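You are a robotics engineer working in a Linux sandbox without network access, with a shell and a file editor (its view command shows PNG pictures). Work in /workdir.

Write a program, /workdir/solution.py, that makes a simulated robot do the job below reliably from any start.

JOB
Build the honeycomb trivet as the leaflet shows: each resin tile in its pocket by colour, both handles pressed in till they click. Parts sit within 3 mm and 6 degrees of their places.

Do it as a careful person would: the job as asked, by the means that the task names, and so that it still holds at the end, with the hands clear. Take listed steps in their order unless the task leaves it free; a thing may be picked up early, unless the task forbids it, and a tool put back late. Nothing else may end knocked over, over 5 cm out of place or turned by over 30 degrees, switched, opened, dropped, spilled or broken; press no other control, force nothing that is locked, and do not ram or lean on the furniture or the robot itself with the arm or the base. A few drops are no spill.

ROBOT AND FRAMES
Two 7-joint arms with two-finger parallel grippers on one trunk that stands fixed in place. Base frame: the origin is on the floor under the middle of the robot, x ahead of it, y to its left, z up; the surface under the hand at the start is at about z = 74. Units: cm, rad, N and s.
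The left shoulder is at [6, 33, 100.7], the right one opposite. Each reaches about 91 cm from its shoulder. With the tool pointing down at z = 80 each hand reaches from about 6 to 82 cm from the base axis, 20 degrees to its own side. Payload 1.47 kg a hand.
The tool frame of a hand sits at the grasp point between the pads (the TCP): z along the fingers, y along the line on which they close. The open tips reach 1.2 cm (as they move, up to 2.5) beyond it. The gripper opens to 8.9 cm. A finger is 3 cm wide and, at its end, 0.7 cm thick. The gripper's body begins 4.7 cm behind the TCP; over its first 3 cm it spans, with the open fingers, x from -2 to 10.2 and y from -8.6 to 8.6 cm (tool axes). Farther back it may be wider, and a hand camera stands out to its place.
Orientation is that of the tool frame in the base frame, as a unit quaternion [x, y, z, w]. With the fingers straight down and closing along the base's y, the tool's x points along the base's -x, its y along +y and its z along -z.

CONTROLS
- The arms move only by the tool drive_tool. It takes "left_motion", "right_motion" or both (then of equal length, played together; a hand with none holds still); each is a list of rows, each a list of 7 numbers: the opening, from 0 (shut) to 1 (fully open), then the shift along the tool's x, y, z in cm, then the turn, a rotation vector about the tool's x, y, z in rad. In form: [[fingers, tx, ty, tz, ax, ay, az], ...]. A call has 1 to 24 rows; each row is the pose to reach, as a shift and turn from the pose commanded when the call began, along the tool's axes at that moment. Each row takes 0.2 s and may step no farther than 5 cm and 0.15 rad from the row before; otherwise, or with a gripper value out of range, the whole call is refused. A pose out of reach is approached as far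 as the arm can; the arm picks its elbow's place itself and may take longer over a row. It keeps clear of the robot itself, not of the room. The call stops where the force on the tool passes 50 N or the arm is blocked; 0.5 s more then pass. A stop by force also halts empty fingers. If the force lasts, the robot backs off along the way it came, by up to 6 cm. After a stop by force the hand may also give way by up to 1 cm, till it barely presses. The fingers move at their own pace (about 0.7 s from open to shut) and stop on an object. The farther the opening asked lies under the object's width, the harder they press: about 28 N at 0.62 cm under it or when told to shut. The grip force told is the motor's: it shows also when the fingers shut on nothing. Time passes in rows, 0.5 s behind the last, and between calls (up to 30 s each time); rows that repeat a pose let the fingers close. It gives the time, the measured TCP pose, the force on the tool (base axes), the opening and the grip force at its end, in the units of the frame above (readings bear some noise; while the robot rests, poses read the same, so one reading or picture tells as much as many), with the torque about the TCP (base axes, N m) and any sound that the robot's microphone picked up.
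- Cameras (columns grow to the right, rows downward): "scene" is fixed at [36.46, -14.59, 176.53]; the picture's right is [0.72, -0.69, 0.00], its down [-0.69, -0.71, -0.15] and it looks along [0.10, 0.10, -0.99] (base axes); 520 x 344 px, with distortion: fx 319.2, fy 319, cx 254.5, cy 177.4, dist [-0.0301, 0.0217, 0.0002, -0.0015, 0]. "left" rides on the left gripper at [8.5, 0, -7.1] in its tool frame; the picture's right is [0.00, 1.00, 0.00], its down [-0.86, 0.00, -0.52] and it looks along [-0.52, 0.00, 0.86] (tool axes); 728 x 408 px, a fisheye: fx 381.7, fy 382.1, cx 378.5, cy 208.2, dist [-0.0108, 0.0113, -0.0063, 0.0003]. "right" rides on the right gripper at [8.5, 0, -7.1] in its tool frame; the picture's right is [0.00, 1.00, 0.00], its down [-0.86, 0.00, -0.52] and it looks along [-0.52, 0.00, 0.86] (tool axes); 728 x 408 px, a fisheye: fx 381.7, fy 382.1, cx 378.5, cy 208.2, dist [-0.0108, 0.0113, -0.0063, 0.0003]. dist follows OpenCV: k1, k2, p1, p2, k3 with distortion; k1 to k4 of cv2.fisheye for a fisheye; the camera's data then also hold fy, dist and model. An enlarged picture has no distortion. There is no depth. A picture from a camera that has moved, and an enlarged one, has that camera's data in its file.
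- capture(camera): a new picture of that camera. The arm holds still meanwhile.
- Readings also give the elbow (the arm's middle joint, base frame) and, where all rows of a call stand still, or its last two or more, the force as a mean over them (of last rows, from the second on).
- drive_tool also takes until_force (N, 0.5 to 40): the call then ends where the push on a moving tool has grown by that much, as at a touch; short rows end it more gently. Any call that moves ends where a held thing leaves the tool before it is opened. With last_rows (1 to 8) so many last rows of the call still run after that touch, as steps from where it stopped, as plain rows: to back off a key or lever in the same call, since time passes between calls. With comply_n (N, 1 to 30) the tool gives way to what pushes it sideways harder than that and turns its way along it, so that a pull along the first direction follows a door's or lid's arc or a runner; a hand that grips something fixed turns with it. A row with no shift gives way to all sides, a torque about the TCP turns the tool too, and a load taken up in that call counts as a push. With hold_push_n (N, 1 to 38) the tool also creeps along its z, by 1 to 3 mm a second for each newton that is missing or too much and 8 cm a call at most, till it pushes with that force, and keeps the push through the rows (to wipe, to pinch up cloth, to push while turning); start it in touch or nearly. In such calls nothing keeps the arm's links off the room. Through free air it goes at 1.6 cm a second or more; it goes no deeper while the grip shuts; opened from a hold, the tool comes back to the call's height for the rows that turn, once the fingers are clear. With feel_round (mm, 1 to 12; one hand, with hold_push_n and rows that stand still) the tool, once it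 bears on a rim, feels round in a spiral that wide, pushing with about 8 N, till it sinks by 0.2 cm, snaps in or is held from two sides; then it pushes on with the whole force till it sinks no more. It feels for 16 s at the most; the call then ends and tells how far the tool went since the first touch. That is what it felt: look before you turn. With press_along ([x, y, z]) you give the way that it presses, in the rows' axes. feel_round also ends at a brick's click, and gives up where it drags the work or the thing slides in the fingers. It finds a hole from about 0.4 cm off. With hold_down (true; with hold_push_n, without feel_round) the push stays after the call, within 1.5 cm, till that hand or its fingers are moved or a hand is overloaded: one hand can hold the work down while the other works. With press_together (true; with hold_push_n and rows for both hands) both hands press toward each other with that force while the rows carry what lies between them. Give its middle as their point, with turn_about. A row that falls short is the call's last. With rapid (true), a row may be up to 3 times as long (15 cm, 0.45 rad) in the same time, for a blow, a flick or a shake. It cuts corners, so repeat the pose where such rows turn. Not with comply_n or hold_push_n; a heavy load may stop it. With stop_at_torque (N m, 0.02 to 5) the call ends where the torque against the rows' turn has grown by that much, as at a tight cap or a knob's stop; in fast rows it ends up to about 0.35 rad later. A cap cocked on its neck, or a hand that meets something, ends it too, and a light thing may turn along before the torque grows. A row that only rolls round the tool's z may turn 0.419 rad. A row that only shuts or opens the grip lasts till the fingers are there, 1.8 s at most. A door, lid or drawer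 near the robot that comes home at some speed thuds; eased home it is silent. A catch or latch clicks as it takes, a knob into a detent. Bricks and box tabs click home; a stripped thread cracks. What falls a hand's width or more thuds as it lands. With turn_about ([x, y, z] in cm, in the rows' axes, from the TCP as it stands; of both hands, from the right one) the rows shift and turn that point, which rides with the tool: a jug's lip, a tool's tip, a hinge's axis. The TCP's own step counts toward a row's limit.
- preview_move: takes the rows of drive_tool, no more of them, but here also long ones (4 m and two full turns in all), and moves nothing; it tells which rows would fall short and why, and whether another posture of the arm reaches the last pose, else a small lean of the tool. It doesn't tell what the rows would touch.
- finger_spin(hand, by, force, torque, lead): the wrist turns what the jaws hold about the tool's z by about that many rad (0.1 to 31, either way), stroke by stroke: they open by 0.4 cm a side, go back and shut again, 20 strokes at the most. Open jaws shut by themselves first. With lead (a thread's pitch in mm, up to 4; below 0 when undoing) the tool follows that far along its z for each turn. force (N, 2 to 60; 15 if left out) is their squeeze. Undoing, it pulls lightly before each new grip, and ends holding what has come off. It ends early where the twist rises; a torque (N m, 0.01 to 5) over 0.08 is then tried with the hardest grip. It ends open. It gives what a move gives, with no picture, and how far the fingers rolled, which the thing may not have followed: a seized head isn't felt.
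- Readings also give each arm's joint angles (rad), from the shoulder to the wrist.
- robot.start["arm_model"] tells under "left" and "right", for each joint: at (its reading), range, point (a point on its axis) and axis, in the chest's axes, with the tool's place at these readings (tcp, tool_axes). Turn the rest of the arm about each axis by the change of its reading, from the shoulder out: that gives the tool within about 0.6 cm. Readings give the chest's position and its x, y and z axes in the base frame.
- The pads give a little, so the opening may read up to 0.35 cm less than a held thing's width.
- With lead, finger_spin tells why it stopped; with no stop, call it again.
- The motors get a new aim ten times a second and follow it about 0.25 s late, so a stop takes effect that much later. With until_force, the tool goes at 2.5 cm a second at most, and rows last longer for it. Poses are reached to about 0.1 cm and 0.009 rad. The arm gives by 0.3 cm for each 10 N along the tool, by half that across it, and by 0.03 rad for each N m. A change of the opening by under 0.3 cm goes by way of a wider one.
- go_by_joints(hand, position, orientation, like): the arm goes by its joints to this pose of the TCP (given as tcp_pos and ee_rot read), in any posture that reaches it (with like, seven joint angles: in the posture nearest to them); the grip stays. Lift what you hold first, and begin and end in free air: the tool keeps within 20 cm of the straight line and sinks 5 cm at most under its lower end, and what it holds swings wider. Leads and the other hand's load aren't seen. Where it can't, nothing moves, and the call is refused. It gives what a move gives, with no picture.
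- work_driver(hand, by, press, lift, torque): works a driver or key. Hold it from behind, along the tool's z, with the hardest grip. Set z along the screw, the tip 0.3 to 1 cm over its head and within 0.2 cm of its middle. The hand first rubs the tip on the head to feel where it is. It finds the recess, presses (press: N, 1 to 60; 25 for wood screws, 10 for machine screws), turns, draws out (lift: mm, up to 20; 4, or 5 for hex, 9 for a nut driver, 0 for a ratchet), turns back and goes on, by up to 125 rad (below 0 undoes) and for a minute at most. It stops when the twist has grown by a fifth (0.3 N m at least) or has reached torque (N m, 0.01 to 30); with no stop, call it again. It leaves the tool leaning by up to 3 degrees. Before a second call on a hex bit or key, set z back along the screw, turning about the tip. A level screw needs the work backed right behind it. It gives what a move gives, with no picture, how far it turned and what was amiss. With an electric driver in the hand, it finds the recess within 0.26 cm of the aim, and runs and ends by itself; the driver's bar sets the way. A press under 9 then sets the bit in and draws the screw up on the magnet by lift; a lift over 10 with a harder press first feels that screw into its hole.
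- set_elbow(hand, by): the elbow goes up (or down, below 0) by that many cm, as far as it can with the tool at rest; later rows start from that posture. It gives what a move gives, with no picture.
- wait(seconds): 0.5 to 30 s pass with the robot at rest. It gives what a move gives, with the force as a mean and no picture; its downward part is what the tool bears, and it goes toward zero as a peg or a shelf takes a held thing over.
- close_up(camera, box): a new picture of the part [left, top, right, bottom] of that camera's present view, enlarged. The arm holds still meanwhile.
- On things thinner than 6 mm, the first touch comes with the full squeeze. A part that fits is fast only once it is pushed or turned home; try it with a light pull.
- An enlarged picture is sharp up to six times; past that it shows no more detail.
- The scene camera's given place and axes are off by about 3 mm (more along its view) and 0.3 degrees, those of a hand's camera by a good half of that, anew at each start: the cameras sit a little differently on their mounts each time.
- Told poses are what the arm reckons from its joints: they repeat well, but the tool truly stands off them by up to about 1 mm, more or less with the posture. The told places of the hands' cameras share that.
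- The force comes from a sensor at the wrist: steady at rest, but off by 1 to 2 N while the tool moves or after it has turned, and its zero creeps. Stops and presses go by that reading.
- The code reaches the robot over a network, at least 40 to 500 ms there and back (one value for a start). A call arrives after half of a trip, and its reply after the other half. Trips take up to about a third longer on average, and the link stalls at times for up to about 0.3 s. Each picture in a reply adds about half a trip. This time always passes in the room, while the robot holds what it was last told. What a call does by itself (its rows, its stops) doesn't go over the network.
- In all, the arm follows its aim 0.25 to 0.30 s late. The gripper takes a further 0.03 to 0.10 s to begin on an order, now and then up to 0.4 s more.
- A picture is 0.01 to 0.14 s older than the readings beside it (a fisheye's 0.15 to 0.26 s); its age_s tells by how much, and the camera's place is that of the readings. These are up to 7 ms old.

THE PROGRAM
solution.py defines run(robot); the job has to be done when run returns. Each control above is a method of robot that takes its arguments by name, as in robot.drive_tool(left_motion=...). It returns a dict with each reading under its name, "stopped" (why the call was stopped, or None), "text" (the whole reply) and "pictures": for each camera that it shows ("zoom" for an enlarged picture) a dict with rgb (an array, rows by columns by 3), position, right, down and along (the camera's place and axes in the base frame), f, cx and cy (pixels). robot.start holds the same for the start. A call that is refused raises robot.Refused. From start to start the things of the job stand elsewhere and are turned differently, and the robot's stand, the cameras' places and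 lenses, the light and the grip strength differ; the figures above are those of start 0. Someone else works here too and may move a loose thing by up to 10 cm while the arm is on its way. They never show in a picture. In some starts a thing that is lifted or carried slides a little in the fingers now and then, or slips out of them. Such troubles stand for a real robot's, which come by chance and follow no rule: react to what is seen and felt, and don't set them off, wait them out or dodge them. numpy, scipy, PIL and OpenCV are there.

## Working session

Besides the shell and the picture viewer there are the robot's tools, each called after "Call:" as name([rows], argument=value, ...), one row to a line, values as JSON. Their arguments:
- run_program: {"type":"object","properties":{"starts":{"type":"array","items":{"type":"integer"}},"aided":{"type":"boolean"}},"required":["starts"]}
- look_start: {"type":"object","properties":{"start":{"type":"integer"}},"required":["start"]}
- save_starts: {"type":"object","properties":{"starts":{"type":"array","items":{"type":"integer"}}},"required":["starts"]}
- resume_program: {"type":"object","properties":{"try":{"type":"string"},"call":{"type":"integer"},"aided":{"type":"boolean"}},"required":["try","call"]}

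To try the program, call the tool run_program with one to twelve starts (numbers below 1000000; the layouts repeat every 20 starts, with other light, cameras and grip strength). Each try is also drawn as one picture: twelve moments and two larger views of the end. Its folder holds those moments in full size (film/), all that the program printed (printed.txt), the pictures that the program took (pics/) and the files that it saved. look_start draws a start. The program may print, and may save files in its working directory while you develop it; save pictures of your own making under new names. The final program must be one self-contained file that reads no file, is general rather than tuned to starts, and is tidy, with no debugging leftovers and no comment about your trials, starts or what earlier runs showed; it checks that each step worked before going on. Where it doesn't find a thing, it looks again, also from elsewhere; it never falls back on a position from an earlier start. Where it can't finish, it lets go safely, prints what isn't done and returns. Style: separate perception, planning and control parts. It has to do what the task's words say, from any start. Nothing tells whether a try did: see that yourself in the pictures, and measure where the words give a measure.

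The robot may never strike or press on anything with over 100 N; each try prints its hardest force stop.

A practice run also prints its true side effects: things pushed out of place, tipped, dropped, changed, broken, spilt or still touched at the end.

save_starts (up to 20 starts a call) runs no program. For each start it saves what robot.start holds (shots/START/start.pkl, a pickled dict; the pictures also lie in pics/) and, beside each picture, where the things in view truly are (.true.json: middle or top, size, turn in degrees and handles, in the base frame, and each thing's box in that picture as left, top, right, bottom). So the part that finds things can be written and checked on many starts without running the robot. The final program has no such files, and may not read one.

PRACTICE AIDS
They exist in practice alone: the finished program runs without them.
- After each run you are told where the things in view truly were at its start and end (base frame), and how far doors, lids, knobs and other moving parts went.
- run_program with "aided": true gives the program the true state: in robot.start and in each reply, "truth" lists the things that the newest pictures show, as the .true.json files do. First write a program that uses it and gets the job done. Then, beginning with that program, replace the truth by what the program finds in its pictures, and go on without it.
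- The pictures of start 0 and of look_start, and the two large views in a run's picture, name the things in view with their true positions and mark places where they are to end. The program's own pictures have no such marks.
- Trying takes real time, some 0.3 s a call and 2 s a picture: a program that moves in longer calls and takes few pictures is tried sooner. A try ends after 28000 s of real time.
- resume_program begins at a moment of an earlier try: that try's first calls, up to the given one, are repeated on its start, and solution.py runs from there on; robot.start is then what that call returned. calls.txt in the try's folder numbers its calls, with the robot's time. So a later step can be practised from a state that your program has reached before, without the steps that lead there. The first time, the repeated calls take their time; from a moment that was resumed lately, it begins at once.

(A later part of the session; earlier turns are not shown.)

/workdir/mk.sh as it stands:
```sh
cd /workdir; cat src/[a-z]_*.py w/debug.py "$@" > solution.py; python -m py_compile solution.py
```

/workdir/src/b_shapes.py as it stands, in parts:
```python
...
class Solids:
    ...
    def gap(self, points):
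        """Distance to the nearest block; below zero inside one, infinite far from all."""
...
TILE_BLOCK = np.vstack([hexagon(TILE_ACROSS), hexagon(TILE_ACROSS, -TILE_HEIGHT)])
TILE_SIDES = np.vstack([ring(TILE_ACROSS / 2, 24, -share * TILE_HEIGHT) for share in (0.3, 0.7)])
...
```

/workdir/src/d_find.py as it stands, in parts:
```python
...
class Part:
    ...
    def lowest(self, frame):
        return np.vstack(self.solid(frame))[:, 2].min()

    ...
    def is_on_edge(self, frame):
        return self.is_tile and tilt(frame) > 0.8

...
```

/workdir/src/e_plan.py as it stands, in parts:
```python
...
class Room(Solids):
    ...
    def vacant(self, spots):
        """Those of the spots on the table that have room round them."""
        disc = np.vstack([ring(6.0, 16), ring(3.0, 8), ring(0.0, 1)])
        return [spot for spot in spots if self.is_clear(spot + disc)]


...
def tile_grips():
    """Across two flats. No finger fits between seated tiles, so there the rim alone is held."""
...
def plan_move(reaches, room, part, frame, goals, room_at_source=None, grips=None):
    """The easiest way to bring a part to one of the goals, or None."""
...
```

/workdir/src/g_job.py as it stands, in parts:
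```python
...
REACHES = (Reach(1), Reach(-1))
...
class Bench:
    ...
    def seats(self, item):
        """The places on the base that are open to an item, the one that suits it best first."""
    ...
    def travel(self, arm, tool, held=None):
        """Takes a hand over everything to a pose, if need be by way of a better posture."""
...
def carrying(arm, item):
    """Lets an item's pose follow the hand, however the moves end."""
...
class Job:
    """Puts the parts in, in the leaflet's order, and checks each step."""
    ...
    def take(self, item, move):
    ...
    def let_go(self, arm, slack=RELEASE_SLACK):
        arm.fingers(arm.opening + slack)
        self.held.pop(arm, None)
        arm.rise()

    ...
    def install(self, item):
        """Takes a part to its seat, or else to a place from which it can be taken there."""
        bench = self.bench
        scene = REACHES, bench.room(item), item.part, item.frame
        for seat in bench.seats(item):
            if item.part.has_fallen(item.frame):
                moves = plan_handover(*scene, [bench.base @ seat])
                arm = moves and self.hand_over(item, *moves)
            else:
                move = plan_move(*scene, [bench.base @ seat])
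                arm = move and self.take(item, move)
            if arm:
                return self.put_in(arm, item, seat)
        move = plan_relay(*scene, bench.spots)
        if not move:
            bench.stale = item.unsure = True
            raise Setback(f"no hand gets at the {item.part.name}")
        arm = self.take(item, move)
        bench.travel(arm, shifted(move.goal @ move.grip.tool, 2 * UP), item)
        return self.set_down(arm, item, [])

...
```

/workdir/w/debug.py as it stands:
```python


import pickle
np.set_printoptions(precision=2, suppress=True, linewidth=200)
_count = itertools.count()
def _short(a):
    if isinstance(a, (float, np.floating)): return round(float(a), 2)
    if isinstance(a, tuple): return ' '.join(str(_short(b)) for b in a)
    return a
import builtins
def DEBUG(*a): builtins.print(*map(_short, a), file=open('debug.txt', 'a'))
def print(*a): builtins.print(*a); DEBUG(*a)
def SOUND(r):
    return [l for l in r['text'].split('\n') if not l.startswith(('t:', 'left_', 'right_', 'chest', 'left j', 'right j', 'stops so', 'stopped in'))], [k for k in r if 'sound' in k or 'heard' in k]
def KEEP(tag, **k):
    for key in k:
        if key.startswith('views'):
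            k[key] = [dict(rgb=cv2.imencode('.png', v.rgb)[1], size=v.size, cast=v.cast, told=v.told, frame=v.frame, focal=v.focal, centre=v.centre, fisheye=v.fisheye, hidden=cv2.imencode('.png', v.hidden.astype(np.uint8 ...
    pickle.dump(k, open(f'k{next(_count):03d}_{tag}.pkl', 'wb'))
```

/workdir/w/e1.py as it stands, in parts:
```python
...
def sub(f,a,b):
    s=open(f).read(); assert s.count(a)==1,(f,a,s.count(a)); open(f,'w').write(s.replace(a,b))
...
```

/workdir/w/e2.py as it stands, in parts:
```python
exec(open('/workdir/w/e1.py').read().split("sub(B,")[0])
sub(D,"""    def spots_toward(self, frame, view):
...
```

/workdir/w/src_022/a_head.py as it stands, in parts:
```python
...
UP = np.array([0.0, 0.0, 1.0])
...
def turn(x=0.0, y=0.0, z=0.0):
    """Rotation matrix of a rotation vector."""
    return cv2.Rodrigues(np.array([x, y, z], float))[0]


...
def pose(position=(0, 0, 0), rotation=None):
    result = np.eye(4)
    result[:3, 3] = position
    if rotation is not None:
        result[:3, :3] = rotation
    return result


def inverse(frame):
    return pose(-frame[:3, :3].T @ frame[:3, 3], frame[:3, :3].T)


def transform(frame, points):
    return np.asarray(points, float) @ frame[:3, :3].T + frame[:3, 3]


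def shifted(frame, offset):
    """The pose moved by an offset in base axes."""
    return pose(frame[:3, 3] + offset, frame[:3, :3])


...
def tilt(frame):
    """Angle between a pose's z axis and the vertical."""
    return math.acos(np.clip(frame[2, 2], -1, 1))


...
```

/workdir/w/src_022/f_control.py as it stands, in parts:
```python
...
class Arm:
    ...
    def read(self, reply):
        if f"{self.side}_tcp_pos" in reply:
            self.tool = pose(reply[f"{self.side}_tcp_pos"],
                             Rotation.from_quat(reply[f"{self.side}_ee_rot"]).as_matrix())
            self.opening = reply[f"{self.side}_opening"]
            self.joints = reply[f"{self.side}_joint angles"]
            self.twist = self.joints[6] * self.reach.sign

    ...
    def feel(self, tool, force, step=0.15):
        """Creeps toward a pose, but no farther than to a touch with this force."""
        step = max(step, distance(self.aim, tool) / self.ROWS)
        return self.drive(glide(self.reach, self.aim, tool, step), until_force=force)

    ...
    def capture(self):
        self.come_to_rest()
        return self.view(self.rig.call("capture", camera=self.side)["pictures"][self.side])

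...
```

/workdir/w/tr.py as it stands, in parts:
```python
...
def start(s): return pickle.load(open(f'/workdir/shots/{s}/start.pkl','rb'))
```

Call:
resume_program(try="022_start3377", call=515)

```text
start 3377: the program crashed; ended at 932 s after 0 calls; force stops 0; side effects: none; picture: runs/024_start3377/film.png
truly, at the start (base frame, cm): trivet base middle [42.2, -8.5, 75.3], turned 1.0 degrees; red resin tile middle [67.8, 7.1, 75.5], turned 9.0 degrees; blue resin tile middle [57.3, -25.2, 75.9], turned -76.0 degrees; orange resin tile middle [45.9, 26.2, 75.7], turned 163.0 degrees; green resin tile middle [43.0, 13.6, 75.5], turned -47.0 degrees; black resin tile middle [66.0, -25.2, 75.9], turned -107.0 degrees; purple resin tile middle [52.7, -32.4, 75.9], turned -86.0 degrees; yellow resin tile middle [58.2, 16.2, 75.9], turned 138.0 degrees; walnut handle middle [61.8, 22.0, 77.1], turned -90.0 degrees; walnut handle middle [61.8, -34.0, 77.1], turned -90.0 degrees; four-tile board middle [57.3, 17.5, 74.9], turned -90.0 degrees; orange t-shirt middle [60.3, 38.3, 77.1], its own corners (two of the hem, then the upper outer ends) [[57.0, 37.3, 74.7], [59.9, 36.8, 74.1], [66.5, 29.9, 74.1], [57.9, 48.2, 74.2]], the middle of its top edge [65.0, 41.0, 74.2], 21% lying open; three-tile board middle [57.3, -29.5, 74.9], turned -90.0 degrees
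truly, at the end (base frame, cm): trivet base middle [42.2, -8.5, 75.3], turned 1.0 degrees; red resin tile middle [47.7, -8.5, 76.9], turned 61.0 degrees; blue resin tile middle [44.9, -3.6, 76.9], turned 1.0 degrees; orange resin tile middle [39.4, -3.8, 76.9], turned -179.0 degrees; green resin tile middle [37.4, 1.5, 76.5], turned 91.0 degrees; black resin tile middle [39.6, -13.2, 76.9], turned 1.0 degrees; purple resin tile middle [45.0, -13.2, 76.9], turned -180.0 degrees; yellow resin tile middle [42.3, -8.5, 76.9], turned 121.0 degrees; walnut handle middle [61.8, 22.0, 77.1], turned -90.0 degrees; walnut handle middle [61.8, -34.0, 77.1], turned -90.0 degrees; four-tile board middle [57.3, 17.5, 74.9], turned -90.0 degrees; three-tile board middle [57.3, -29.5, 74.9], turned -90.0 degrees; pink polishing cloth middle [64.7, -50.2, 76.5], its own corners [[67.6, -60.1, 74.7], [58.9, -56.0, 74.7], [59.2, -40.9, 75.1], [67.1, -44.1, 74.5]], 30% lying open; laundry basket middle [69.0, -50.5, 79.0], turned -90.0 degrees; trivet leaflet middle [86.0, -7.6, 87.3], turned -86.0 degrees; blue polishing cloth middle [73.6, -50.5, 76.4], its own corners [[75.3, -45.0, 74.5], [68.4, -41.6, 74.5], [69.3, -57.5, 74.5], [79.1, -60.1, 74.7]], 31% lying open
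Traceback (most recent call last):
  File "solution.py", line 1992, in run
    job = Job(robot)
  File "solution.py", line 1721, in __init__
    self.rig = Rig(robot)
               ~~~^^^^^^^
  File "solution.py", line 1308, in __init__
    self.arms = [Arm(self, "left", Reach(1)), Arm(self, "right", Reach(-1))]
                 ~~~^^^^^^^^^^^^^^^^^^^^^^^^
  File "solution.py", line 1340, in __init__
    self.lens = View(rig.robot.start["pictures"][side])
                     ~~~~~~~~~~~~~~~~~~~~~~~~~~~^^^^^^
KeyError: 'left'
```

```bash
cd /workdir; cat > w/shim.py <<'EOF'

_run = run
def run(robot):
    for side in ("left", "right"):
        reply = robot.capture(camera=side)
        robot.start["pictures"][side] = reply["pictures"][side]
    reply = robot.wait(seconds=0.5)
    robot.start.update({k: v for k, v in reply.items() if k != "pictures"})
    _run(robot)
EOF
sh mk.sh w/shim.py; cat w/a.out
```

```text
016_start204 k013 yellow tile True [53.12 15.2  76.89] tilt 0.01 n 84 sup 0.94 len 70 old False None
016_start308 k009 purple tile True [ 43.31 -24.5   76.5 ] tilt 0.18 n 19 sup 0.80 len 68 old True 0.16668100380472595
017_start400 k021 blue tile True [ 57.76 -32.88  76.88] tilt 0.01 n 113 sup 0.89 len 34 old False None
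017_start409 k016 orange tile True [34.   24.67 76.03] tilt 0.00 n 84 sup 1.00 len 46 old False None
017_start418 k016 yellow tile True [64.65  4.05 77.88] tilt 0.00 n 84 sup 0.75 len 67 old True 0.11392006305340943
017_start418 k021 yellow tile True [64.64  4.07 77.92] tilt 0.06 n 84 sup 0.72 len 67 old True 0.12153696302492278
017_start418 k031 yellow tile True [64.57  4.14 77.85] tilt 0.00 n 84 sup 0.71 len 67 old True 0.12192545830837354
017_start418 k045 orange tile True [69.76  6.54 77.86] tilt 0.00 n 84 sup 0.75 len 67 old True 0.06521917161040745
017_start418 k049 orange tile True [69.73  6.55 77.91] tilt 0.00 n 19 sup 0.83 len 67 old True 0.0773584842844599
017_start418 k053 orange tile True [69.67  6.54 77.88] tilt 0.00 n 84 sup 0.76 len 67 old True 0.07587471176259442
017_start418 k066 blue tile True [69.23  0.91 78.29] tilt 0.12 n 84 sup 0.77 len 67 old True 0.24914016368703074
done 271
```

Call:
resume_program(try="022_start3377", call=339)

```text
start 3377: the program ran to its end; ended at 1174 s after 295 calls; force stops 0; side effects: none; picture: runs/025_start3377/film.png
truly, at the start (base frame, cm): trivet base middle [42.2, -8.5, 75.3], turned 1.0 degrees; red resin tile middle [67.8, 7.1, 75.5], turned 9.0 degrees; blue resin tile middle [57.3, -25.2, 75.9], turned -76.0 degrees; orange resin tile middle [45.9, 26.2, 75.7], turned 163.0 degrees; green resin tile middle [43.0, 13.6, 75.5], turned -47.0 degrees; black resin tile middle [66.0, -25.2, 75.9], turned -107.0 degrees; purple resin tile middle [52.7, -32.4, 75.9], turned -86.0 degrees; yellow resin tile middle [58.2, 16.2, 75.9], turned 138.0 degrees; walnut handle middle [61.8, 22.0, 77.1], turned -90.0 degrees; walnut handle middle [61.8, -34.0, 77.1], turned -90.0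 degrees; four-tile board middle [57.3, 17.5, 74.9], turned -90.0 degrees; orange t-shirt middle [60.3, 38.3, 77.1], its own corners (two of the hem, then the upper outer ends) [[57.0, 37.3, 74.7], [59.9, 36.8, 74.1], [66.5, 29.9, 74.1], [57.9, 48.2, 74.2]], the middle of its top edge [65.0, 41.0, 74.2], 21% lying open; three-tile board middle [57.3, -29.5, 74.9], turned -90.0 degrees
truly, at the end (base frame, cm): trivet base middle [42.2, -8.5, 75.3], turned 1.0 degrees; red resin tile middle [47.7, -8.5, 76.9], turned 61.0 degrees; blue resin tile middle [44.9, -3.7, 76.9], turned 1.0 degrees; orange resin tile middle [39.4, -3.8, 76.9], turned -179.0 degrees; green resin tile middle [36.7, -8.7, 76.9], turned -179.0 degrees; black resin tile middle [39.6, -13.3, 76.9], turned 1.0 degrees; purple resin tile middle [45.1, -13.2, 76.9], turned -180.0 degrees; yellow resin tile middle [42.3, -8.6, 76.9], turned 121.0 degrees; walnut handle middle [31.5, -8.7, 77.9], turned -179.0 degrees; walnut handle middle [52.9, -8.3, 77.9], turned -179.0 degrees; jig jaw middle [49.2, 56.6, 74.6], turned 90.0 degrees; jig jaw middle [57.5, 57.4, 74.6], turned -90.0 degrees; pink polishing cloth middle [64.7, -50.2, 76.5], its own corners [[67.6, -60.1, 74.7], [58.9, -56.0, 74.7], [59.2, -40.9, 75.1], [67.1, -44.1, 74.5]], 30% lying open; orange t-shirt middle [60.3, 38.3, 77.1], its own corners (two of the hem, then the upper outer ends) [[57.0, 37.3, 74.7], [59.9, 36.8, 74.1], [66.5, 29.9, 74.1], [57.9, 48.2, 74.2]], the middle of its top edge [65.0, 41.0, 74.2], 21% lying open; laundry basket middle [69.0, -50.5, 79.0], turned -90.0 degrees; three-tile board middle [57.3, -29.5, 74.9], turned -90.0 degrees
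Setback: stopped in row 12 (left hand): the held thing left the tool.
The trivet is built.
```

Call:
resume_program(try="022_start3377", call=515)

```text
start 3377: the program ran to its end; ended at 1477 s after 308 calls; force stops 0; side effects: none; picture: runs/026_start3377/film.png
truly, at the start (base frame, cm): trivet base middle [42.2, -8.5, 75.3], turned 1.0 degrees; red resin tile middle [67.8, 7.1, 75.5], turned 9.0 degrees; blue resin tile middle [57.3, -25.2, 75.9], turned -76.0 degrees; orange resin tile middle [45.9, 26.2, 75.7], turned 163.0 degrees; green resin tile middle [43.0, 13.6, 75.5], turned -47.0 degrees; black resin tile middle [66.0, -25.2, 75.9], turned -107.0 degrees; purple resin tile middle [52.7, -32.4, 75.9], turned -86.0 degrees; yellow resin tile middle [58.2, 16.2, 75.9], turned 138.0 degrees; walnut handle middle [61.8, 22.0, 77.1], turned -90.0 degrees; walnut handle middle [61.8, -34.0, 77.1], turned -90.0 degrees; four-tile board middle [57.3, 17.5, 74.9], turned -90.0 degrees; orange t-shirt middle [60.3, 38.3, 77.1], its own corners (two of the hem, then the upper outer ends) [[57.0, 37.3, 74.7], [59.9, 36.8, 74.1], [66.5, 29.9, 74.1], [57.9, 48.2, 74.2]], the middle of its top edge [65.0, 41.0, 74.2], 21% lying open; three-tile board middle [57.3, -29.5, 74.9], turned -90.0 degrees
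truly, at the end (base frame, cm): trivet base middle [42.2, -8.5, 75.3], turned 1.0 degrees; red resin tile middle [47.8, -8.4, 76.9], turned 61.0 degrees; blue resin tile middle [44.9, -3.7, 76.9], turned 1.0 degrees; orange resin tile middle [39.5, -3.8, 76.9], turned -179.0 degrees; green resin tile middle [36.8, -8.6, 76.9], turned 121.0 degrees; black resin tile middle [39.6, -13.3, 76.9], turned 1.0 degrees; purple resin tile middle [45.0, -13.2, 76.9], turned -180.0 degrees; yellow resin tile middle [42.3, -8.5, 76.9], turned 121.0 degrees; walnut handle middle [31.5, -8.7, 77.9], turned -179.0 degrees; walnut handle middle [52.9, -8.3, 77.9], turned -179.0 degrees; jig jaw middle [49.2, 56.6, 74.6], turned 90.0 degrees; jig jaw middle [57.5, 57.4, 74.6], turned -90.0 degrees; pink polishing cloth middle [64.7, -50.2, 76.5], its own corners [[67.6, -60.1, 74.7], [58.9, -56.0, 74.7], [59.2, -40.9, 75.1], [67.1, -44.1, 74.5]], 30% lying open; orange t-shirt middle [60.3, 38.3, 77.1], its own corners (two of the hem, then the upper outer ends) [[57.0, 37.3, 74.7], [59.9, 36.8, 74.1], [66.5, 29.9, 74.1], [57.9, 48.2, 74.2]], the middle of its top edge [65.0, 41.0, 74.2], 21% lying open; laundry basket middle [69.0, -50.5, 79.0], turned -90.0 degrees; three-tile board middle [57.3, -29.5, 74.9], turned -90.0 degrees
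Setback: stopped in row 1 (right hand): the held thing left the tool.
The trivet is built.
```

```bash
cd /workdir; for r in 025 026; do echo == $r; sed -n '3,80p' runs/${r}_start3377/debug.txt | grep -v "^ base" | cut -c1-150; done; grep -n "yellow tile True\|orange tile True\|blue tile True" runs/017_start418/debug.txt | cut -c1-120 | head -20; grep "purple tile True" runs/016_start308/debug.txt
```

```text
== 025
handle True [61.73 22.08 79.01] 0.0 28 0.88 44
green tile True [33.81  9.6  76.44] 1.57 19 0.97 55
blue tile True [44.91 -3.62 77.87] 0.01 19 0.85 67
orange tile True [39.41 -3.77 77.88] 0.0 19 0.89 67
yellow tile True [42.22 -8.51 77.9 ] 0.0 19 0.93 67
red tile True [47.7  -8.42 77.9 ] 0.0 19 0.84 67
black tile True [ 39.57 -13.22  77.84] 0.02 19 0.82 67
purple tile True [ 45.01 -13.17  77.86] 0.0 19 0.86 67
handle True [ 61.8  -33.97  78.99] 0.0 28 0.98 46
 press [-0.02 -0.1   0.05  0.   -0.    0.  ] [ 0.08 -0.05  0.    0.    0.   -0.  ]
 press [ 0.05 -0.03  0.08 -0.    0.    0.  ] [ 0.11 -0.02 -0.02 -0.    0.    1.05]
 press [-0.07 -0.03  0.07 -0.    0.   -0.  ] [ 0.11  0.03 -0.03  0.    0.01  1.04]
 press [ 0.    0.02  0.06  0.   -0.   -0.  ] [ 0.06 -0.06  0.    0.    0.    1.04]
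 press [ 0.   -0.06  0.07 -0.   -0.   -0.  ] [ 0.02  0.01 -0.04  0.    0.   -0.02]
 press [-0.03 -0.01  0.08  0.   -0.   -0.  ] [ 0.08  0.05 -0.06  0.01  0.01  0.  ]
> green tile left lean 0.0 0.0 0.0
 pre [-0.05  0.07  0.01  0.   -0.    0.  ] 0.76 25
 grip 2.0 [-0.   -0.05 -0.02]
green tile True [38.69 18.06 76.02] 0.01 19 0.88 67
> green tile left lean 0.01 0.63 2.62
 pre [ 0.02  0.01 -0.1  -0.   -0.    0.01] 0.91 32
 grip 4.8 [ 0.01 -0.01  0.02]
 held [ 0.01  0.04  0.08  0.   -0.    0.  ] 0.98 19
 in [-0.05  0.05 -0.63  0.   -0.    0.  ] 0.6
 press [-0.   -0.05  0.06 -0.   -0.    0.  ] [0. 0. 0. 0. 0. 0.]
> handle right lean 0.0 0.0 1.8
 pre [ 0.08  0.02 -0.09 -0.   -0.   -0.  ] 1.0 20
 grip 1.6 [-0.05 -0.01 -0.02]
 held [-0.04  0.05  0.01 -0.   -0.    0.  ] 1.0 8
  ~ drive_tool snap stopped in row 10 (right hand): the force on the tool changed by as much as was asked; the commanded pose now lies on the row's li
 touch [-0.05 -0.01  0.03  0.   -0.   -0.  ] True
> handle left lean 0.0 0.0 0.0
 pre [ 0.03  0.01 -0.05  0.   -0.    0.  ] 1.0 20
 grip 1.6 [-0.04  0.    0.07]
  ~ drive_tool None stopped in row 12 (left hand): the held thing left the tool; the commanded pose is now the measured one
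Setback: stopped in row 12 (left hand): the held thing left the tool.
handle True [43.38  4.31 74.8 ] 1.57 160 0.89 56
handle True [43.37  4.3  74.77] 1.58 28 0.95 59
> handle left lean 0.43 0.0 0.0
 pre [ 0.01  0.06 -0.01 -0.    0.    0.01] 0.94 21
 grip 1.4 [-0.05 -0.   -0.05]
 held [-0.12 -0.04  0.04 -0.   -0.   -0.01] 0.89 14
 pre [ 0.08 -0.08 -0.14 -0.   -0.01 -0.  ] 1.0 16
 grip 1.6 [ 0.04 -0.02 -0.01]
 held [-0.02  0.04  0.03  0.   -0.   -0.  ] 1.0 4
 touch [-0.03 -0.03 -0.45  0.   -0.    0.  ] True
  ~ drive_tool snap stopped in row 3 (right hand): it sank and bears again, or is held from two sides; the commanded pose is now the measured one
 in [-0.04  0.01  0.05 -0.   -0.    0.  ]
The trivet is built.
== 026
base True [42.15 -8.46 76.6 ] 1.06
handle True [61.72 22.08 79.03] 0.0 28 1.0 46
green tile True [37.25  2.32 77.06] 0.99 84 0.84 55
blue tile True [44.89 -3.66 77.87] 0.0 19 0.86 67
orange tile True [39.44 -3.82 77.87] 0.0 84 0.81 67
yellow tile True [42.22 -8.57 77.84] 0.0 19 0.87 67
red tile True [47.71 -8.45 77.85] 0.0 19 0.81 67
purple tile True [ 45.   -13.2   77.87] 0.01 19 0.85 67
black tile True [ 39.56 -13.25  77.89] 0.0 84 0.79 67
handle True [ 61.74 -34.02  78.97] 0.0 28 0.99 46
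 press [-0.03 -0.07  0.06 -0.    0.    0.  ] [ 0.08 -0.12 -0.06  0.   -0.   -0.  ]
 press [ 0.02  0.01 -0.01 -0.   -0.   -0.  ] [0. 0. 0. 0. 0. 0.]
 press [-0.08 -0.01  0.    0.    0.   -0.  ] [0. 0. 0. 0. 0. 0.]
 press [-0.06 -0.02  0.   -0.01  0.   -0.  ] [0. 0. 0. 0. 0. 0.]
 press [-0.   -0.03  0.01  0.   -0.    0.  ] [0. 0. 0. 0. 0. 0.]
 press [ 0.04  0.01 -0.02 -0.   -0.    0.  ] [0. 0. 0. 0. 0. 0.]
> green tile right lean 0.65 0.63 4.02
 pre [-0.03 -0.02 -0.07 -0.   -0.   -0.01] 1.0 33
 grip 4.8 [ 0.03 -0.01  0.01]
  ~ drive_tool None stopped in row 1 (right hand): the held thing left the tool; the commanded pose is now the measured one
Setback: stopped in row 1 (right hand): the held thing left the tool.
green tile True [39.07  7.25 76.04] 0.0 84 0.87 67
green tile True [39.11  7.24 75.99] 0.0 19 0.95 67
> green tile left lean 0.0 0.63 2.65
 pre [-0.01  0.02 -0.01 -0.   -0.   -0.  ] 0.97 32
 grip 4.8 [ 0.   -0.08  0.01]
 held [-0.05 -0.06 -0.01  0.    0.    0.  ] 0.95 19
 in [ 0.02 -0.04 -0.63  0.   -0.   -0.  ] 0.6
 press [-0.   -0.05  0.08  0.    0.    0.  ] [0. 0. 0. 0. 0. 0.]
> handle right lean 0.0 0.0 1.8
 pre [ 0.08 -0.05 -0.07 -0.   -0.   -0.  ] 1.0 20
 grip 1.6 [ 0.02 -0.03  0.02]
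 held [-0.05  0.04  0.02 -0.   -0.   -0.  ] 0.87 8
 touch [-0.04 -0.04 -0.43 -0.   -0.   -0.  ] True
  ~ drive_tool snap stopped in row 3 (right hand): it sank and bears again, or is held from two sides; the commanded pose is now the measured one
 in [-0.08 -0.02  0.09 -0.   -0.   -0.  ]
  at red tile [ 0.05 -0.02 -0.04 -0.   -0.   -0.01] 0.72
  at handle [ 0.03  0.03  0.03 -0.   -0.    0.  ] 0.72
> handle left lean 0.0 0.0 0.0
 pre [ 0.05  0.02 -0.06  0.   -0.    0.  ] 1.0 20
 grip 1.6 [-0.07 -0.01  0.06]
 held [-0.07  0.07  0.01  0.   -0.    0.01] 1.0 8
  ~ drive_tool snap stopped in row 10 (left hand): the force on the tool changed by as much as was asked; the commanded pose now lies on the row's lin
 touch [-0.04  0.01  0.01  0.   -0.   -0.  ] True
The trivet is built.
3:orange tile True [60.77 32.25 76.92] 0.0 0.72 [0.99 0.74]
6:yellow tile True [67.39 23.22 76.95] 0.0 0.75 [1. 1.]
8:blue tile True [ 67.65 -15.1   76.92] 0.0 0.97 [1. 1.]
25:yellow tile True [64.63  3.92 77.86] 0.12 0.69 [1. 1.]
38:yellow tile True [64.57  3.95 77.88] 0.13 0.71 [1. 1.]
55:yellow tile True [64.58  4.11 77.95] 0.06 0.72 [1. 1.]
66:yellow tile True [64.54  3.99 77.87] 0.12 0.71 [1. 1.]
82:yellow tile True [64.63  4.23 77.89] 0.0 0.7 [1. 1.]
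93:yellow tile True [64.76  4.2  77.96] 0.07 0.7 [1. 1.]
104:orange tile True [69.74  6.52 77.84] 0.08 0.75 [1. 1.]
115:orange tile True [69.64  6.55 77.92] 0.0 0.71 [1. 1.]
126:orange tile True [69.58  6.54 77.87] 0.03 0.72 [1. 1.]
137:orange tile True [69.64  6.48 77.91] 0.05 0.69 [1. 1.]
159:blue tile True [68.93  0.95 78.35] 0.24 0.72 [1. 1.]
163:blue tile True [69.13  0.79 78.35] 0.13 0.77 [1. 1.]
176:blue tile True [69.13  0.8  77.9 ] 0.04 0.64 [1. 1.]
187:blue tile True [69.21  0.92 77.86] 0.02 0.74 [1. 1.]
198:blue tile True [69.21  0.94 77.87] 0.0 0.67 [1. 1.]
209:blue tile True [69.17  0.84 77.92] 0.04 0.74 [1. 1.]
220:blue tile True [69.26  0.97 77.9 ] 0.0 0.67 [1. 1.]
purple tile True [ 43.16 -24.67  76.57] 0.24 0.8 [0.88 0.33]
```

```bash
cd /workdir; cat > w/e3.py <<'EOF'
exec(open('/workdir/w/e1.py').read().split("sub(B,")[0])
sub(G,"""        for seat in bench.seats(item):
            if item.part.has_fallen""","""        for seat in () if item.part.is_on_edge(item.frame) else bench.seats(item):
            if item.part.has_fallen""")
EOF
python w/e3.py
cat > w/probe32.py <<'EOF'

_install = Job.install
_state = {}
def _standing(self, item):
    bench = self.bench
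    rng = _state.setdefault('rng', np.random.default_rng(int(abs(bench.base[0, 3]) * 1e4) % 100000))
    part = item.part
    if not part.is_tile or _state.get(id(item)) or part.paint in ('yellow',):
        return _install(self, item)
    _state[id(item)] = 1
    def stand(x, y, z, yaw, sl=1.4):
        f = bench.base @ pose((x, y, 0), turn(z=yaw) @ turn(y=sl)) @ pose((0, 0, 1)); return shifted(f, UP * (z - part.lowest(f)))
    room = bench.room(item)
    kinds = list(rng.permutation(['table', 'beside', 'lean', 'lean', 'face', 'top']))
    for kind in [k for k in kinds for _ in range(8)]:
        s = rng.choice([-1, 1])
        if kind == 'table':
            p = transform(inverse(bench.base), room.vacant(bench.spots)[rng.integers(30)]); f = stand(p[0], p[1], 74, rng.uniform(0, 6.3))
        if kind == 'beside': f = stand(rng.uniform(-10, 10), s * 10.2, 74, s * math.pi / 2)
        if kind == 'lean':
            sl = rng.uniform(0.85, 1.15); f = stand(rng.uniform(-10, 10), s * (8.9 + 2.6 / math.tan(sl) - 2.4 * math.cos(sl) + math.sin(sl)), 74, s * math.pi / 2, sl)
        if kind == 'face': f = stand(s * 8.5, rng.choice([-1, 1]) * 6, 76.6, rng.uniform(0, 6.3))
        if kind == 'top': f = stand(0, 0, 77.9, rng.uniform(0, 6.3))
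        if kind in ('beside', 'lean') and f[0, 3] > 41: continue
        if room.gap(transform(shifted(f, UP * 0.2), np.vstack([TILE_BLOCK, TILE_SIDES]))) < 0.1: continue
        move = plan_move(REACHES, room, part, item.frame, [f], grips=[g for g in tile_grips() if not g.drop])
        if move and move.cost < 6: break
    else:
        return _install(self, item)
    print("PRACTICE: standing up the", part.name, kind, f[:3, 3], round(tilt(f), 2))
    arm = self.take(item, move)
    tool = move.goal @ move.grip.tool
    bench.travel(arm, shifted(tool, 3 * UP), item)
    with carrying(arm, item):
        arm.feel(shifted(tool, -0.1 * UP), 3)
    self.let_go(arm, 1.2)
Job.install = _standing
EOF
sh mk.sh w/probe32.py
```

```text
(no output)
```

Call:
run_program(starts=[614,615,617,600])

```text
start 614: the program ran to its end; ended at 1175 s after 622 calls; force stops 0; side effects: none; picture: runs/027_start614/film.png
truly, at the start (base frame, cm): trivet base middle [44.7, 8.6, 75.3], turned 180.0 degrees; red resin tile middle [65.0, 9.9, 75.0], turned -84.0 degrees; blue resin tile middle [51.9, -5.6, 75.8], turned 106.0 degrees; orange resin tile middle [46.4, 41.1, 75.7], turned -54.0 degrees; green resin tile middle [48.3, 21.2, 75.0], turned 94.0 degrees; black resin tile middle [66.2, -9.4, 75.9], turned -106.0 degrees; purple resin tile middle [35.9, -5.9, 75.0], turned 133.0 degrees; yellow resin tile middle [57.3, 28.2, 75.9], turned -79.0 degrees; walnut handle middle [61.8, 37.0, 77.1], turned -90.0 degrees; walnut handle middle [62.1, -18.3, 77.1], turned -89.0 degrees; four-tile board middle [57.3, 32.5, 74.9], turned -90.0 degrees; orange t-shirt middle [60.3, 53.3, 77.1], its own corners (two of the hem, then the upper outer ends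) [[57.1, 52.3, 74.7], [59.9, 51.7, 74.1], [66.5, 44.9, 74.1], [57.9, 63.2, 74.2]], the middle of its top edge [65.0, 56.0, 74.2], 21% lying open; three-tile board middle [57.5, -13.9, 74.9], turned -89.0 degrees
truly, at the end (base frame, cm): trivet base middle [44.7, 8.5, 75.3], turned 179.0 degrees; red resin tile middle [39.2, 8.6, 76.9], turned -60.0 degrees; blue resin tile middle [41.9, 3.7, 76.9], turned 179.0 degrees; orange resin tile middle [47.4, 3.7, 76.9], turned 0.0 degrees; green resin tile middle [50.2, 8.5, 76.9], turned 60.0 degrees; black resin tile middle [47.5, 13.2, 76.9], turned 119.0 degrees; purple resin tile middle [42.0, 13.3, 76.9], turned -61.0 degrees; yellow resin tile middle [44.7, 8.6, 76.9], turned -61.0 degrees; walnut handle middle [34.0, 8.6, 77.9], turned -1.0 degrees; walnut handle middle [55.4, 8.4, 77.9], turned 0.0 degrees; orange t-shirt middle [60.3, 53.3, 77.1], its own corners (two of the hem, then the upper outer ends) [[57.1, 52.3, 74.7], [59.9, 51.7, 74.1], [66.5, 44.9, 74.1], [57.9, 63.2, 74.2]], the middle of its top edge [65.0, 56.0, 74.2], 21% lying open; jig jaw middle [49.2, 71.6, 74.6], turned 90.0 degrees; four-tile board middle [57.3, 32.5, 74.9], turned -90.0 degrees; pink polishing cloth middle [64.7, -35.2, 76.5], its own corners [[67.6, -45.1, 74.7], [58.9, -41.0, 74.7], [59.1, -25.9, 75.1], [67.1, -29.2, 74.5]], 30% lying open; laundry basket middle [69.0, -35.5, 79.0], turned -90.0 degrees
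PRACTICE: standing up the orange tile top [44.66  7.68 80.61] 1.4
PRACTICE: standing up the blue tile top [43.81  8.46 80.61] 1.4
PRACTICE: standing up the red tile lean [39.35 19.68 77.11] 0.97
PRACTICE: standing up the purple tile lean [38.7  19.76 77.12] 0.88
PRACTICE: standing up the black tile lean [39.24 19.65 77.09] 1.02
PRACTICE: standing up the green tile top [45.52  7.98 80.61] 1.4
The trivet is built.

start 615: the program ran to its end; ended at 1297 s after 619 calls; force stops 0; side effects: none; picture: runs/027_start615/film.png
truly, at the start (base frame, cm): trivet base middle [46.2, 9.9, 75.3], turned 6.0 degrees; red resin tile middle [66.0, 28.2, 75.9], turned -90.0 degrees; blue resin tile middle [54.5, -9.4, 75.9], turned 38.0 degrees; orange resin tile middle [38.8, 39.3, 75.0], turned -98.0 degrees; green resin tile middle [38.0, 27.9, 75.0], turned 61.0 degrees; black resin tile middle [66.0, -10.2, 75.9], turned -107.0 degrees; purple resin tile middle [36.4, -12.0, 75.0], turned 155.0 degrees; yellow resin tile middle [57.3, 28.2, 75.9], turned -79.0 degrees; walnut handle middle [61.8, 37.0, 77.1], turned -90.0 degrees; walnut handle middle [61.8, -19.0, 77.1], turned -90.0 degrees; three-tile board middle [57.3, -14.5, 74.9], turned -90.0 degrees; four-tile board middle [57.3, 32.5, 74.9], turned -90.0 degrees; pink polishing cloth middle [64.7, -35.2, 76.5], its own corners [[67.6, -45.1, 74.7], [58.9, -41.0, 74.7], [59.1, -25.9, 75.1], [67.1, -29.1, 74.5]], 30% lying open
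truly, at the end (base frame, cm): trivet base middle [46.2, 9.9, 75.3], turned 6.0 degrees; red resin tile middle [51.6, 10.5, 76.9], turned -53.0 degrees; blue resin tile middle [48.4, 15.0, 76.9], turned 66.0 degrees; orange resin tile middle [42.9, 14.3, 76.9], turned 5.0 degrees; green resin tile middle [40.7, 9.4, 76.9], turned -114.0 degrees; black resin tile middle [44.0, 4.9, 76.9], turned -114.0 degrees; purple resin tile middle [49.4, 5.5, 76.9], turned -174.0 degrees; yellow resin tile middle [46.2, 9.9, 76.9], turned -54.0 degrees; walnut handle middle [56.8, 11.0, 77.9], turned -174.0 degrees; walnut handle middle [35.5, 8.8, 77.9], turned -174.0 degrees; orange t-shirt middle [60.3, 53.3, 77.1], its own corners (two of the hem, then the upper outer ends) [[57.0, 52.3, 74.7], [59.9, 51.8, 74.1], [66.5, 44.9, 74.1], [57.9, 63.2, 74.2]], the middle of its top edge [65.0, 56.0, 74.2], 21% lying open; jig jaw middle [57.5, 72.4, 74.6], turned -90.0 degrees; four-tile board middle [57.3, 32.5, 74.9], turned -90.0 degrees; pink polishing cloth middle [64.7, -35.2, 76.5], its own corners [[67.6, -45.1, 74.7], [58.9, -41.0, 74.7], [59.1, -25.9, 75.1], [67.1, -29.1, 74.5]], 30% lying open; clamp knob middle [65.0, 72.0, 75.0], turned 90.0 degrees; laundry basket middle [69.0, -35.5, 79.0], turned -90.0 degrees
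PRACTICE: standing up the orange tile top [46.69 10.73 80.6 ] 1.4
PRACTICE: standing up the blue tile lean [36.85 20.04 77.12] 0.93
PRACTICE: standing up the red tile lean [39.33 20.23 77.1 ] 1.01
Setback: the fingers missed the red tile.
PRACTICE: standing up the purple tile lean [39.26 -1.83 77.12] 0.9
PRACTICE: standing up the black tile lean [39.96 -1.71 77.1 ] 1.0
PRACTICE: standing up the green tile lean [40.49 20.35 77.1 ] 1.01
The trivet is built.

start 617: the program ran to its end; ended at 1661 s after 726 calls; force stops 0; side effects: none; picture: runs/027_start617/film.png
truly, at the start (base frame, cm): trivet base middle [42.2, -8.5, 75.3], turned 1.0 degrees; red resin tile middle [67.8, 7.1, 75.5], turned 9.0 degrees; blue resin tile middle [57.3, -25.2, 75.9], turned -76.0 degrees; orange resin tile middle [45.9, 26.2, 75.7], turned 163.0 degrees; green resin tile middle [43.0, 13.6, 75.5], turned -47.0 degrees; black resin tile middle [66.0, -25.2, 75.9], turned -107.0 degrees; purple resin tile middle [52.7, -32.4, 75.9], turned -86.0 degrees; yellow resin tile middle [58.2, 16.2, 75.9], turned 138.0 degrees; walnut handle middle [61.8, 22.0, 77.1], turned -90.0 degrees; walnut handle middle [61.8, -34.0, 77.1], turned -90.0 degrees; four-tile board middle [57.3, 17.5, 74.9], turned -90.0 degrees; orange t-shirt middle [60.3, 38.3, 77.1], its own corners (two of the hem, then the upper outer ends) [[57.0, 37.3, 74.7], [59.9, 36.8, 74.1], [66.5, 29.9, 74.1], [57.9, 48.2, 74.2]], the middle of its top edge [65.0, 41.0, 74.2], 21% lying open; three-tile board middle [57.3, -29.5, 74.9], turned -90.0 degrees
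truly, at the end (base frame, cm): trivet base middle [42.3, -8.6, 75.3], turned 1.0 degrees; red resin tile middle [47.8, -8.5, 76.9], turned -179.0 degrees; blue resin tile middle [45.0, -3.8, 76.9], turned -179.0 degrees; orange resin tile middle [39.5, -3.9, 76.9], turned 121.0 degrees; green resin tile middle [36.8, -8.7, 76.9], turned 1.0 degrees; black resin tile middle [39.7, -13.3, 76.9], turned 121.0 degrees; purple resin tile middle [45.2, -13.2, 76.9], turned 1.0 degrees; yellow resin tile middle [42.3, -8.6, 76.9], turned 121.0 degrees; walnut handle middle [31.6, -8.8, 77.9], turned -178.0 degrees; walnut handle middle [53.0, -8.4, 77.9], turned -179.0 degrees; jig jaw middle [49.2, 56.6, 74.6], turned 90.0 degrees; jig jaw middle [57.5, 57.4, 74.6], turned -90.0 degrees; pink polishing cloth middle [64.7, -50.2, 76.5], its own corners [[67.6, -60.1, 74.7], [58.9, -56.0, 74.7], [59.2, -40.9, 75.1], [67.1, -44.1, 74.5]], 30% lying open; orange t-shirt middle [60.3, 38.3, 77.1], its own corners (two of the hem, then the upper outer ends) [[57.0, 37.3, 74.7], [59.9, 36.8, 74.1], [66.5, 29.9, 74.1], [57.9, 48.2, 74.2]], the middle of its top edge [65.0, 41.0, 74.2], 21% lying open; laundry basket middle [69.0, -50.5, 79.0], turned -90.0 degrees; three-tile board middle [57.3, -29.5, 74.9], turned -90.0 degrees
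Setback: stopped in row 9 (left hand): the held thing left the tool.
PRACTICE: standing up the orange tile lean [36.35  2.25 77.1 ] 1.01
PRACTICE: standing up the blue tile top [42.84 -7.78 80.6 ] 1.4
PRACTICE: standing up the red tile lean [39.15  2.29 77.04] 1.1
PRACTICE: standing up the purple tile lean [38.14  2.33 77.11] 0.97
PRACTICE: standing up the black tile lean [38.19  2.27 77.02] 1.13
PRACTICE: standing up the green tile lean [ 37.17 -19.59  77.06] 1.07
Setback: stopped in row 8 (left hand): the held thing left the tool.
The trivet is built.

start 600: the program ran to its end; ended at 1140 s after 604 calls; force stops 0; side effects: none; picture: runs/027_start600/film.png
truly, at the start (base frame, cm): trivet base middle [50.5, -5.7, 75.3], turned 163.0 degrees; red resin tile middle [73.1, 9.9, 75.9], turned -91.0 degrees; blue resin tile middle [61.2, -24.6, 75.9], turned 129.0 degrees; orange resin tile middle [56.6, 22.3, 75.9], turned 29.0 degrees; green resin tile middle [45.2, 13.9, 75.0], turned 176.0 degrees; black resin tile middle [70.8, -11.9, 75.0], turned 72.0 degrees; purple resin tile middle [46.4, -27.1, 75.0], turned -98.0 degrees; yellow resin tile middle [62.3, 13.2, 75.9], turned -79.0 degrees; walnut handle middle [66.8, 22.0, 77.1], turned -90.0 degrees; walnut handle middle [66.8, -34.0, 77.1], turned -90.0 degrees; four-tile board middle [62.3, 17.5, 74.9], turned -90.0 degrees; orange t-shirt middle [65.3, 38.3, 77.1], its own corners (two of the hem, then the upper outer ends) [[62.1, 37.3, 74.7], [64.9, 36.7, 74.1], [71.5, 29.9, 74.1], [62.9, 48.2, 74.2]], the middle of its top edge [70.0, 41.0, 74.2], 21% lying open; jig jaw middle [54.2, 56.6, 74.6], turned 90.0 degrees; jig jaw middle [62.5, 57.4, 74.6], turned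 -90.0 degrees; trivet leaflet middle [87.9, -2.5, 87.3], turned -90.0 degrees; clamp knob middle [70.0, 57.0, 75.0], turned 90.0 degrees
truly, at the end (base frame, cm): trivet base middle [50.5, -5.7, 75.3], turned 163.0 degrees; red resin tile middle [45.3, -4.0, 76.9], turned 103.0 degrees; blue resin tile middle [46.5, -9.4, 76.9], turned -18.0 degrees; orange resin tile middle [51.7, -11.1, 76.9], turned -77.0 degrees; green resin tile middle [55.7, -7.3, 76.9], turned 162.0 degrees; black resin tile middle [54.6, -1.9, 76.9], turned 163.0 degrees; purple resin tile middle [49.3, -0.3, 76.9], turned 163.0 degrees; yellow resin tile middle [50.5, -5.7, 76.9], turned -77.0 degrees; walnut handle middle [40.3, -2.5, 77.9], turned -18.0 degrees; walnut handle middle [60.7, -8.9, 77.9], turned -18.0 degrees; jig jaw middle [54.2, 56.6, 74.6], turned 90.0 degrees; jig jaw middle [62.5, 57.4, 74.6], turned -90.0 degrees; orange t-shirt middle [65.3, 38.3, 77.1], its own corners (two of the hem, then the upper outer ends) [[62.1, 37.3, 74.7], [64.9, 36.7, 74.1], [71.5, 29.9, 74.1], [62.9, 48.2, 74.2]], the middle of its top edge [70.0, 41.0, 74.2], 21% lying open; pink polishing cloth middle [69.7, -50.2, 76.5], its own corners [[72.6, -60.1, 74.7], [63.9, -56.0, 74.7], [64.1, -40.9, 75.1], [72.1, -44.2, 74.5]], 30% lying open; clamp knob middle [70.0, 57.0, 75.0], turned 90.0 degrees; laundry basket middle [74.0, -50.5, 79.0], turned -90.0 degrees
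PRACTICE: standing up the orange tile lean [ 40.36 -13.97  77.12] 0.94
PRACTICE: standing up the blue tile lean [ 37.91 -13.2   77.01] 1.15
PRACTICE: standing up the red tile lean [ 38.66 -13.46  77.04] 1.11
PRACTICE: standing up the purple tile top [51.4  -5.49 80.6 ] 1.4
PRACTICE: standing up the black tile lean [ 40.31 -13.98  77.04] 1.11
The trivet is built.
```

```bash
cd /workdir; for r in 614 615 617 600; do echo == $r; sed -n '12,400p' runs/027_start$r/debug.txt | grep -E "PRACTICE|tile (True|False)|Setback|snag|short|^> .*tile| grip [0-35-9]|~ .*(thud|knock)" | cut -c1-100 | awk '/PRACTICE/{skip=1; print; next} /^>/{if(skip){skip=0; next}} {print}' | grep -v "left lean 0.0[0-2]* 0.[06]3* [0-9.]*$\|right lean 0.0[0-2]* 0.[06]3* [0-9.]*$"; done
```

```text
== 614
PRACTICE: standing up the orange tile top [44.66  7.68 80.61] 1.4
orange tile True [44.96  9.27 80.32] 1.57 19 0.85 56
 grip 2.0 [-0.05  0.02 -0.04]
orange tile True [ 38.91 -16.03  76.01] 0.0 19 0.89 67
PRACTICE: standing up the blue tile top [43.81  8.46 80.61] 1.4
blue tile True [45.42  8.93 80.31] 1.57 19 0.83 59
 grip 2.0 [0.01 0.03 0.04]
blue tile True [ 38.11 -15.13  76.04] 0.01 19 0.93 68
PRACTICE: standing up the red tile lean [39.35 19.68 77.11] 0.97
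red tile True [39.42 19.69 77.06] 0.88 84 0.88 59
> red tile left lean 0.63 0.0 0.42
red tile True [ 37.98 -15.95  76.  ] 0.0 19 0.88 67
PRACTICE: standing up the purple tile lean [38.7  19.76 77.12] 0.88
purple tile True [38.69 19.92 77.04] 0.78 84 0.87 60
> purple tile left lean 0.65 0.0 0.55
PRACTICE: standing up the black tile lean [39.24 19.65 77.09] 1.02
black tile True [39.31 19.6  77.07] 0.95 84 0.84 58
> black tile left lean 0.54 0.0 0.54
black tile True [ 38.01 -15.95  75.98] 0.01 113 0.79 67
PRACTICE: standing up the green tile top [45.52  7.98 80.61] 1.4
green tile True [44.52  9.19 80.3 ] 1.57 84 0.78 55
 grip 2.0 [0.04 0.05 0.01]
green tile True [ 38.14 -14.81  76.04] 0.0 19 0.88 68
 grip 1.6 [ 0.01  0.   -0.02]
 grip 1.6 [-0.02  0.03  0.  ]
== 615
PRACTICE: standing up the orange tile top [46.69 10.73 80.6 ] 1.4
orange tile True [47.1  11.29 80.35] 1.57 19 0.81 57
 grip 2.0 [ 0.07 -0.08 -0.04]
orange tile True [ 43.29 -29.82  76.02] 0.0 19 0.88 68
PRACTICE: standing up the blue tile lean [36.85 20.04 77.12] 0.93
blue tile True [36.76 19.99 77.09] 0.92 84 0.93 59
> blue tile left lean 0.51 0.0 0.54
blue tile True [ 41.88 -30.02  76.06] 0.0 19 0.88 67
PRACTICE: standing up the red tile lean [39.33 20.23 77.1 ] 1.01
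Setback: the fingers missed the red tile.
red tile True [59.72 30.92 76.91] 0.0 84 0.88 69
red tile True [59.73 30.93 76.9 ] 0.0 19 1.0 67
PRACTICE: standing up the purple tile lean [39.26 -1.83 77.12] 0.9
purple tile True [39.07 -1.88 77.07] 0.88 84 0.89 60
> purple tile left lean 0.64 0.0 0.41
purple tile True [ 41.86 -30.4   76.08] 0.0 19 0.87 67
PRACTICE: standing up the black tile lean [39.96 -1.71 77.1 ] 1.0
black tile True [39.81 -1.73 77.06] 0.92 84 0.83 59
> black tile left lean 0.58 0.0 0.42
black tile True [ 41.76 -30.26  76.05] 0.0 19 0.88 67
PRACTICE: standing up the green tile lean [40.49 20.35 77.1 ] 1.01
green tile True [40.43 20.36 77.08] 0.95 84 0.88 58
> green tile left lean 0.54 0.0 0.54
green tile True [ 41.79 -29.96  76.03] 0.0 19 0.88 67
 grip 1.6 [ 0.03 -0.03 -0.02]
 grip 1.6 [ 0.04 -0.08  0.02]
== 617
Setback: stopped in row 9 (left hand): the held thing left the tool.
yellow tile True [45.59 -3.26 78.52] 0.37 84 0.88 68
yellow tile True [45.59 -3.28 78.56] 0.35 19 0.97 67
> yellow tile left lean 0.23 0.0 0.5
PRACTICE: standing up the orange tile lean [36.35  2.25 77.1 ] 1.01
orange tile True [36.45  2.14 77.03] 1.01 84 0.92 58
> orange tile right lean 0.52 0.0 0.66
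orange tile True [36.2  20.04 76.  ] 0.0 19 0.89 67
PRACTICE: standing up the blue tile top [42.84 -7.78 80.6 ] 1.4
blue tile True [42.77 -7.84 80.28] 1.57 19 0.85 56
 grip 2.0 [ 0.01 -0.01 -0.02]
blue tile True [36.04 19.16 76.  ] 0.0 19 0.93 68
PRACTICE: standing up the red tile lean [39.15  2.29 77.04] 1.1
red tile True [39.17  2.2  77.05] 1.15 84 0.77 57
> red tile left lean 0.63 0.0 1.05
red tile True [35.99 20.05 75.96] 0.0 19 0.88 67
PRACTICE: standing up the purple tile lean [38.14  2.33 77.11] 0.97
purple tile True [38.29  2.25 77.02] 0.94 84 0.88 60
> purple tile right lean 0.53 0.0 0.54
purple tile True [36.06 20.04 76.  ] 0.01 19 0.89 67
PRACTICE: standing up the black tile lean [38.19  2.27 77.02] 1.13
black tile True [38.29  2.23 76.97] 1.05 84 0.87 58
> black tile right lean 0.55 0.0 0.66
black tile True [36.16 20.15 75.97] 0.0 19 0.88 67
PRACTICE: standing up the green tile lean [ 37.17 -19.59  77.06] 1.07
green tile True [ 36.91 -19.69  77.01] 0.85 84 0.87 60
> green tile right lean 0.6 0.0 0.35
green tile True [36.13 19.95 76.01] 0.0 19 0.87 67
 grip 1.6 [-0.   -0.02 -0.03]
 grip 1.6 [ 0.01  0.02 -0.02]
Setback: stopped in row 8 (left hand): the held thing left the tool.
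 grip 1.4 [0.09 0.04 0.03]
 grip 1.6 [-0.05 -0.06 -0.05]
== 600
PRACTICE: standing up the orange tile lean [ 40.36 -13.97  77.12] 0.94
orange tile True [ 40.41 -13.96  77.14] 0.9 84 0.92 60
> orange tile right lean 0.57 0.0 0.42
orange tile True [35.86 18.15 76.03] 0.0 19 0.88 67
PRACTICE: standing up the blue tile lean [ 37.91 -13.2   77.01] 1.15
blue tile True [ 37.9  -13.01  77.08] 1.09 84 0.86 58
> blue tile left lean 0.48 0.0 0.57
 grip 2.0 [ 0.04 -0.05  0.01]
blue tile True [35.93 16.64 76.04] 0.0 19 0.92 68
PRACTICE: standing up the red tile lean [ 38.66 -13.46  77.04] 1.11
red tile True [ 38.61 -13.25  77.11] 1.04 84 0.91 58
> red tile right lean 0.54 0.0 0.66
red tile True [35.84 19.41 76.03] 0.0 19 0.96 67
PRACTICE: standing up the purple tile top [51.4  -5.49 80.6 ] 1.4
purple tile True [51.89 -5.35 80.3 ] 1.57 19 0.88 57
 grip 2.0 [0.02 0.09 0.03]
purple tile True [36.02 17.34 76.05] 0.0 19 0.91 68
PRACTICE: standing up the black tile lean [ 40.31 -13.98  77.04] 1.11
black tile True [ 40.29 -13.8   77.07] 1.02 84 0.86 58
> black tile left lean 0.53 0.0 0.66
black tile True [36.06 18.18 76.02] 0.0 19 0.93 67
 grip 1.6 [-0.02 -0.   -0.05]
 grip 1.6 [0.04 0.   0.  ]
```

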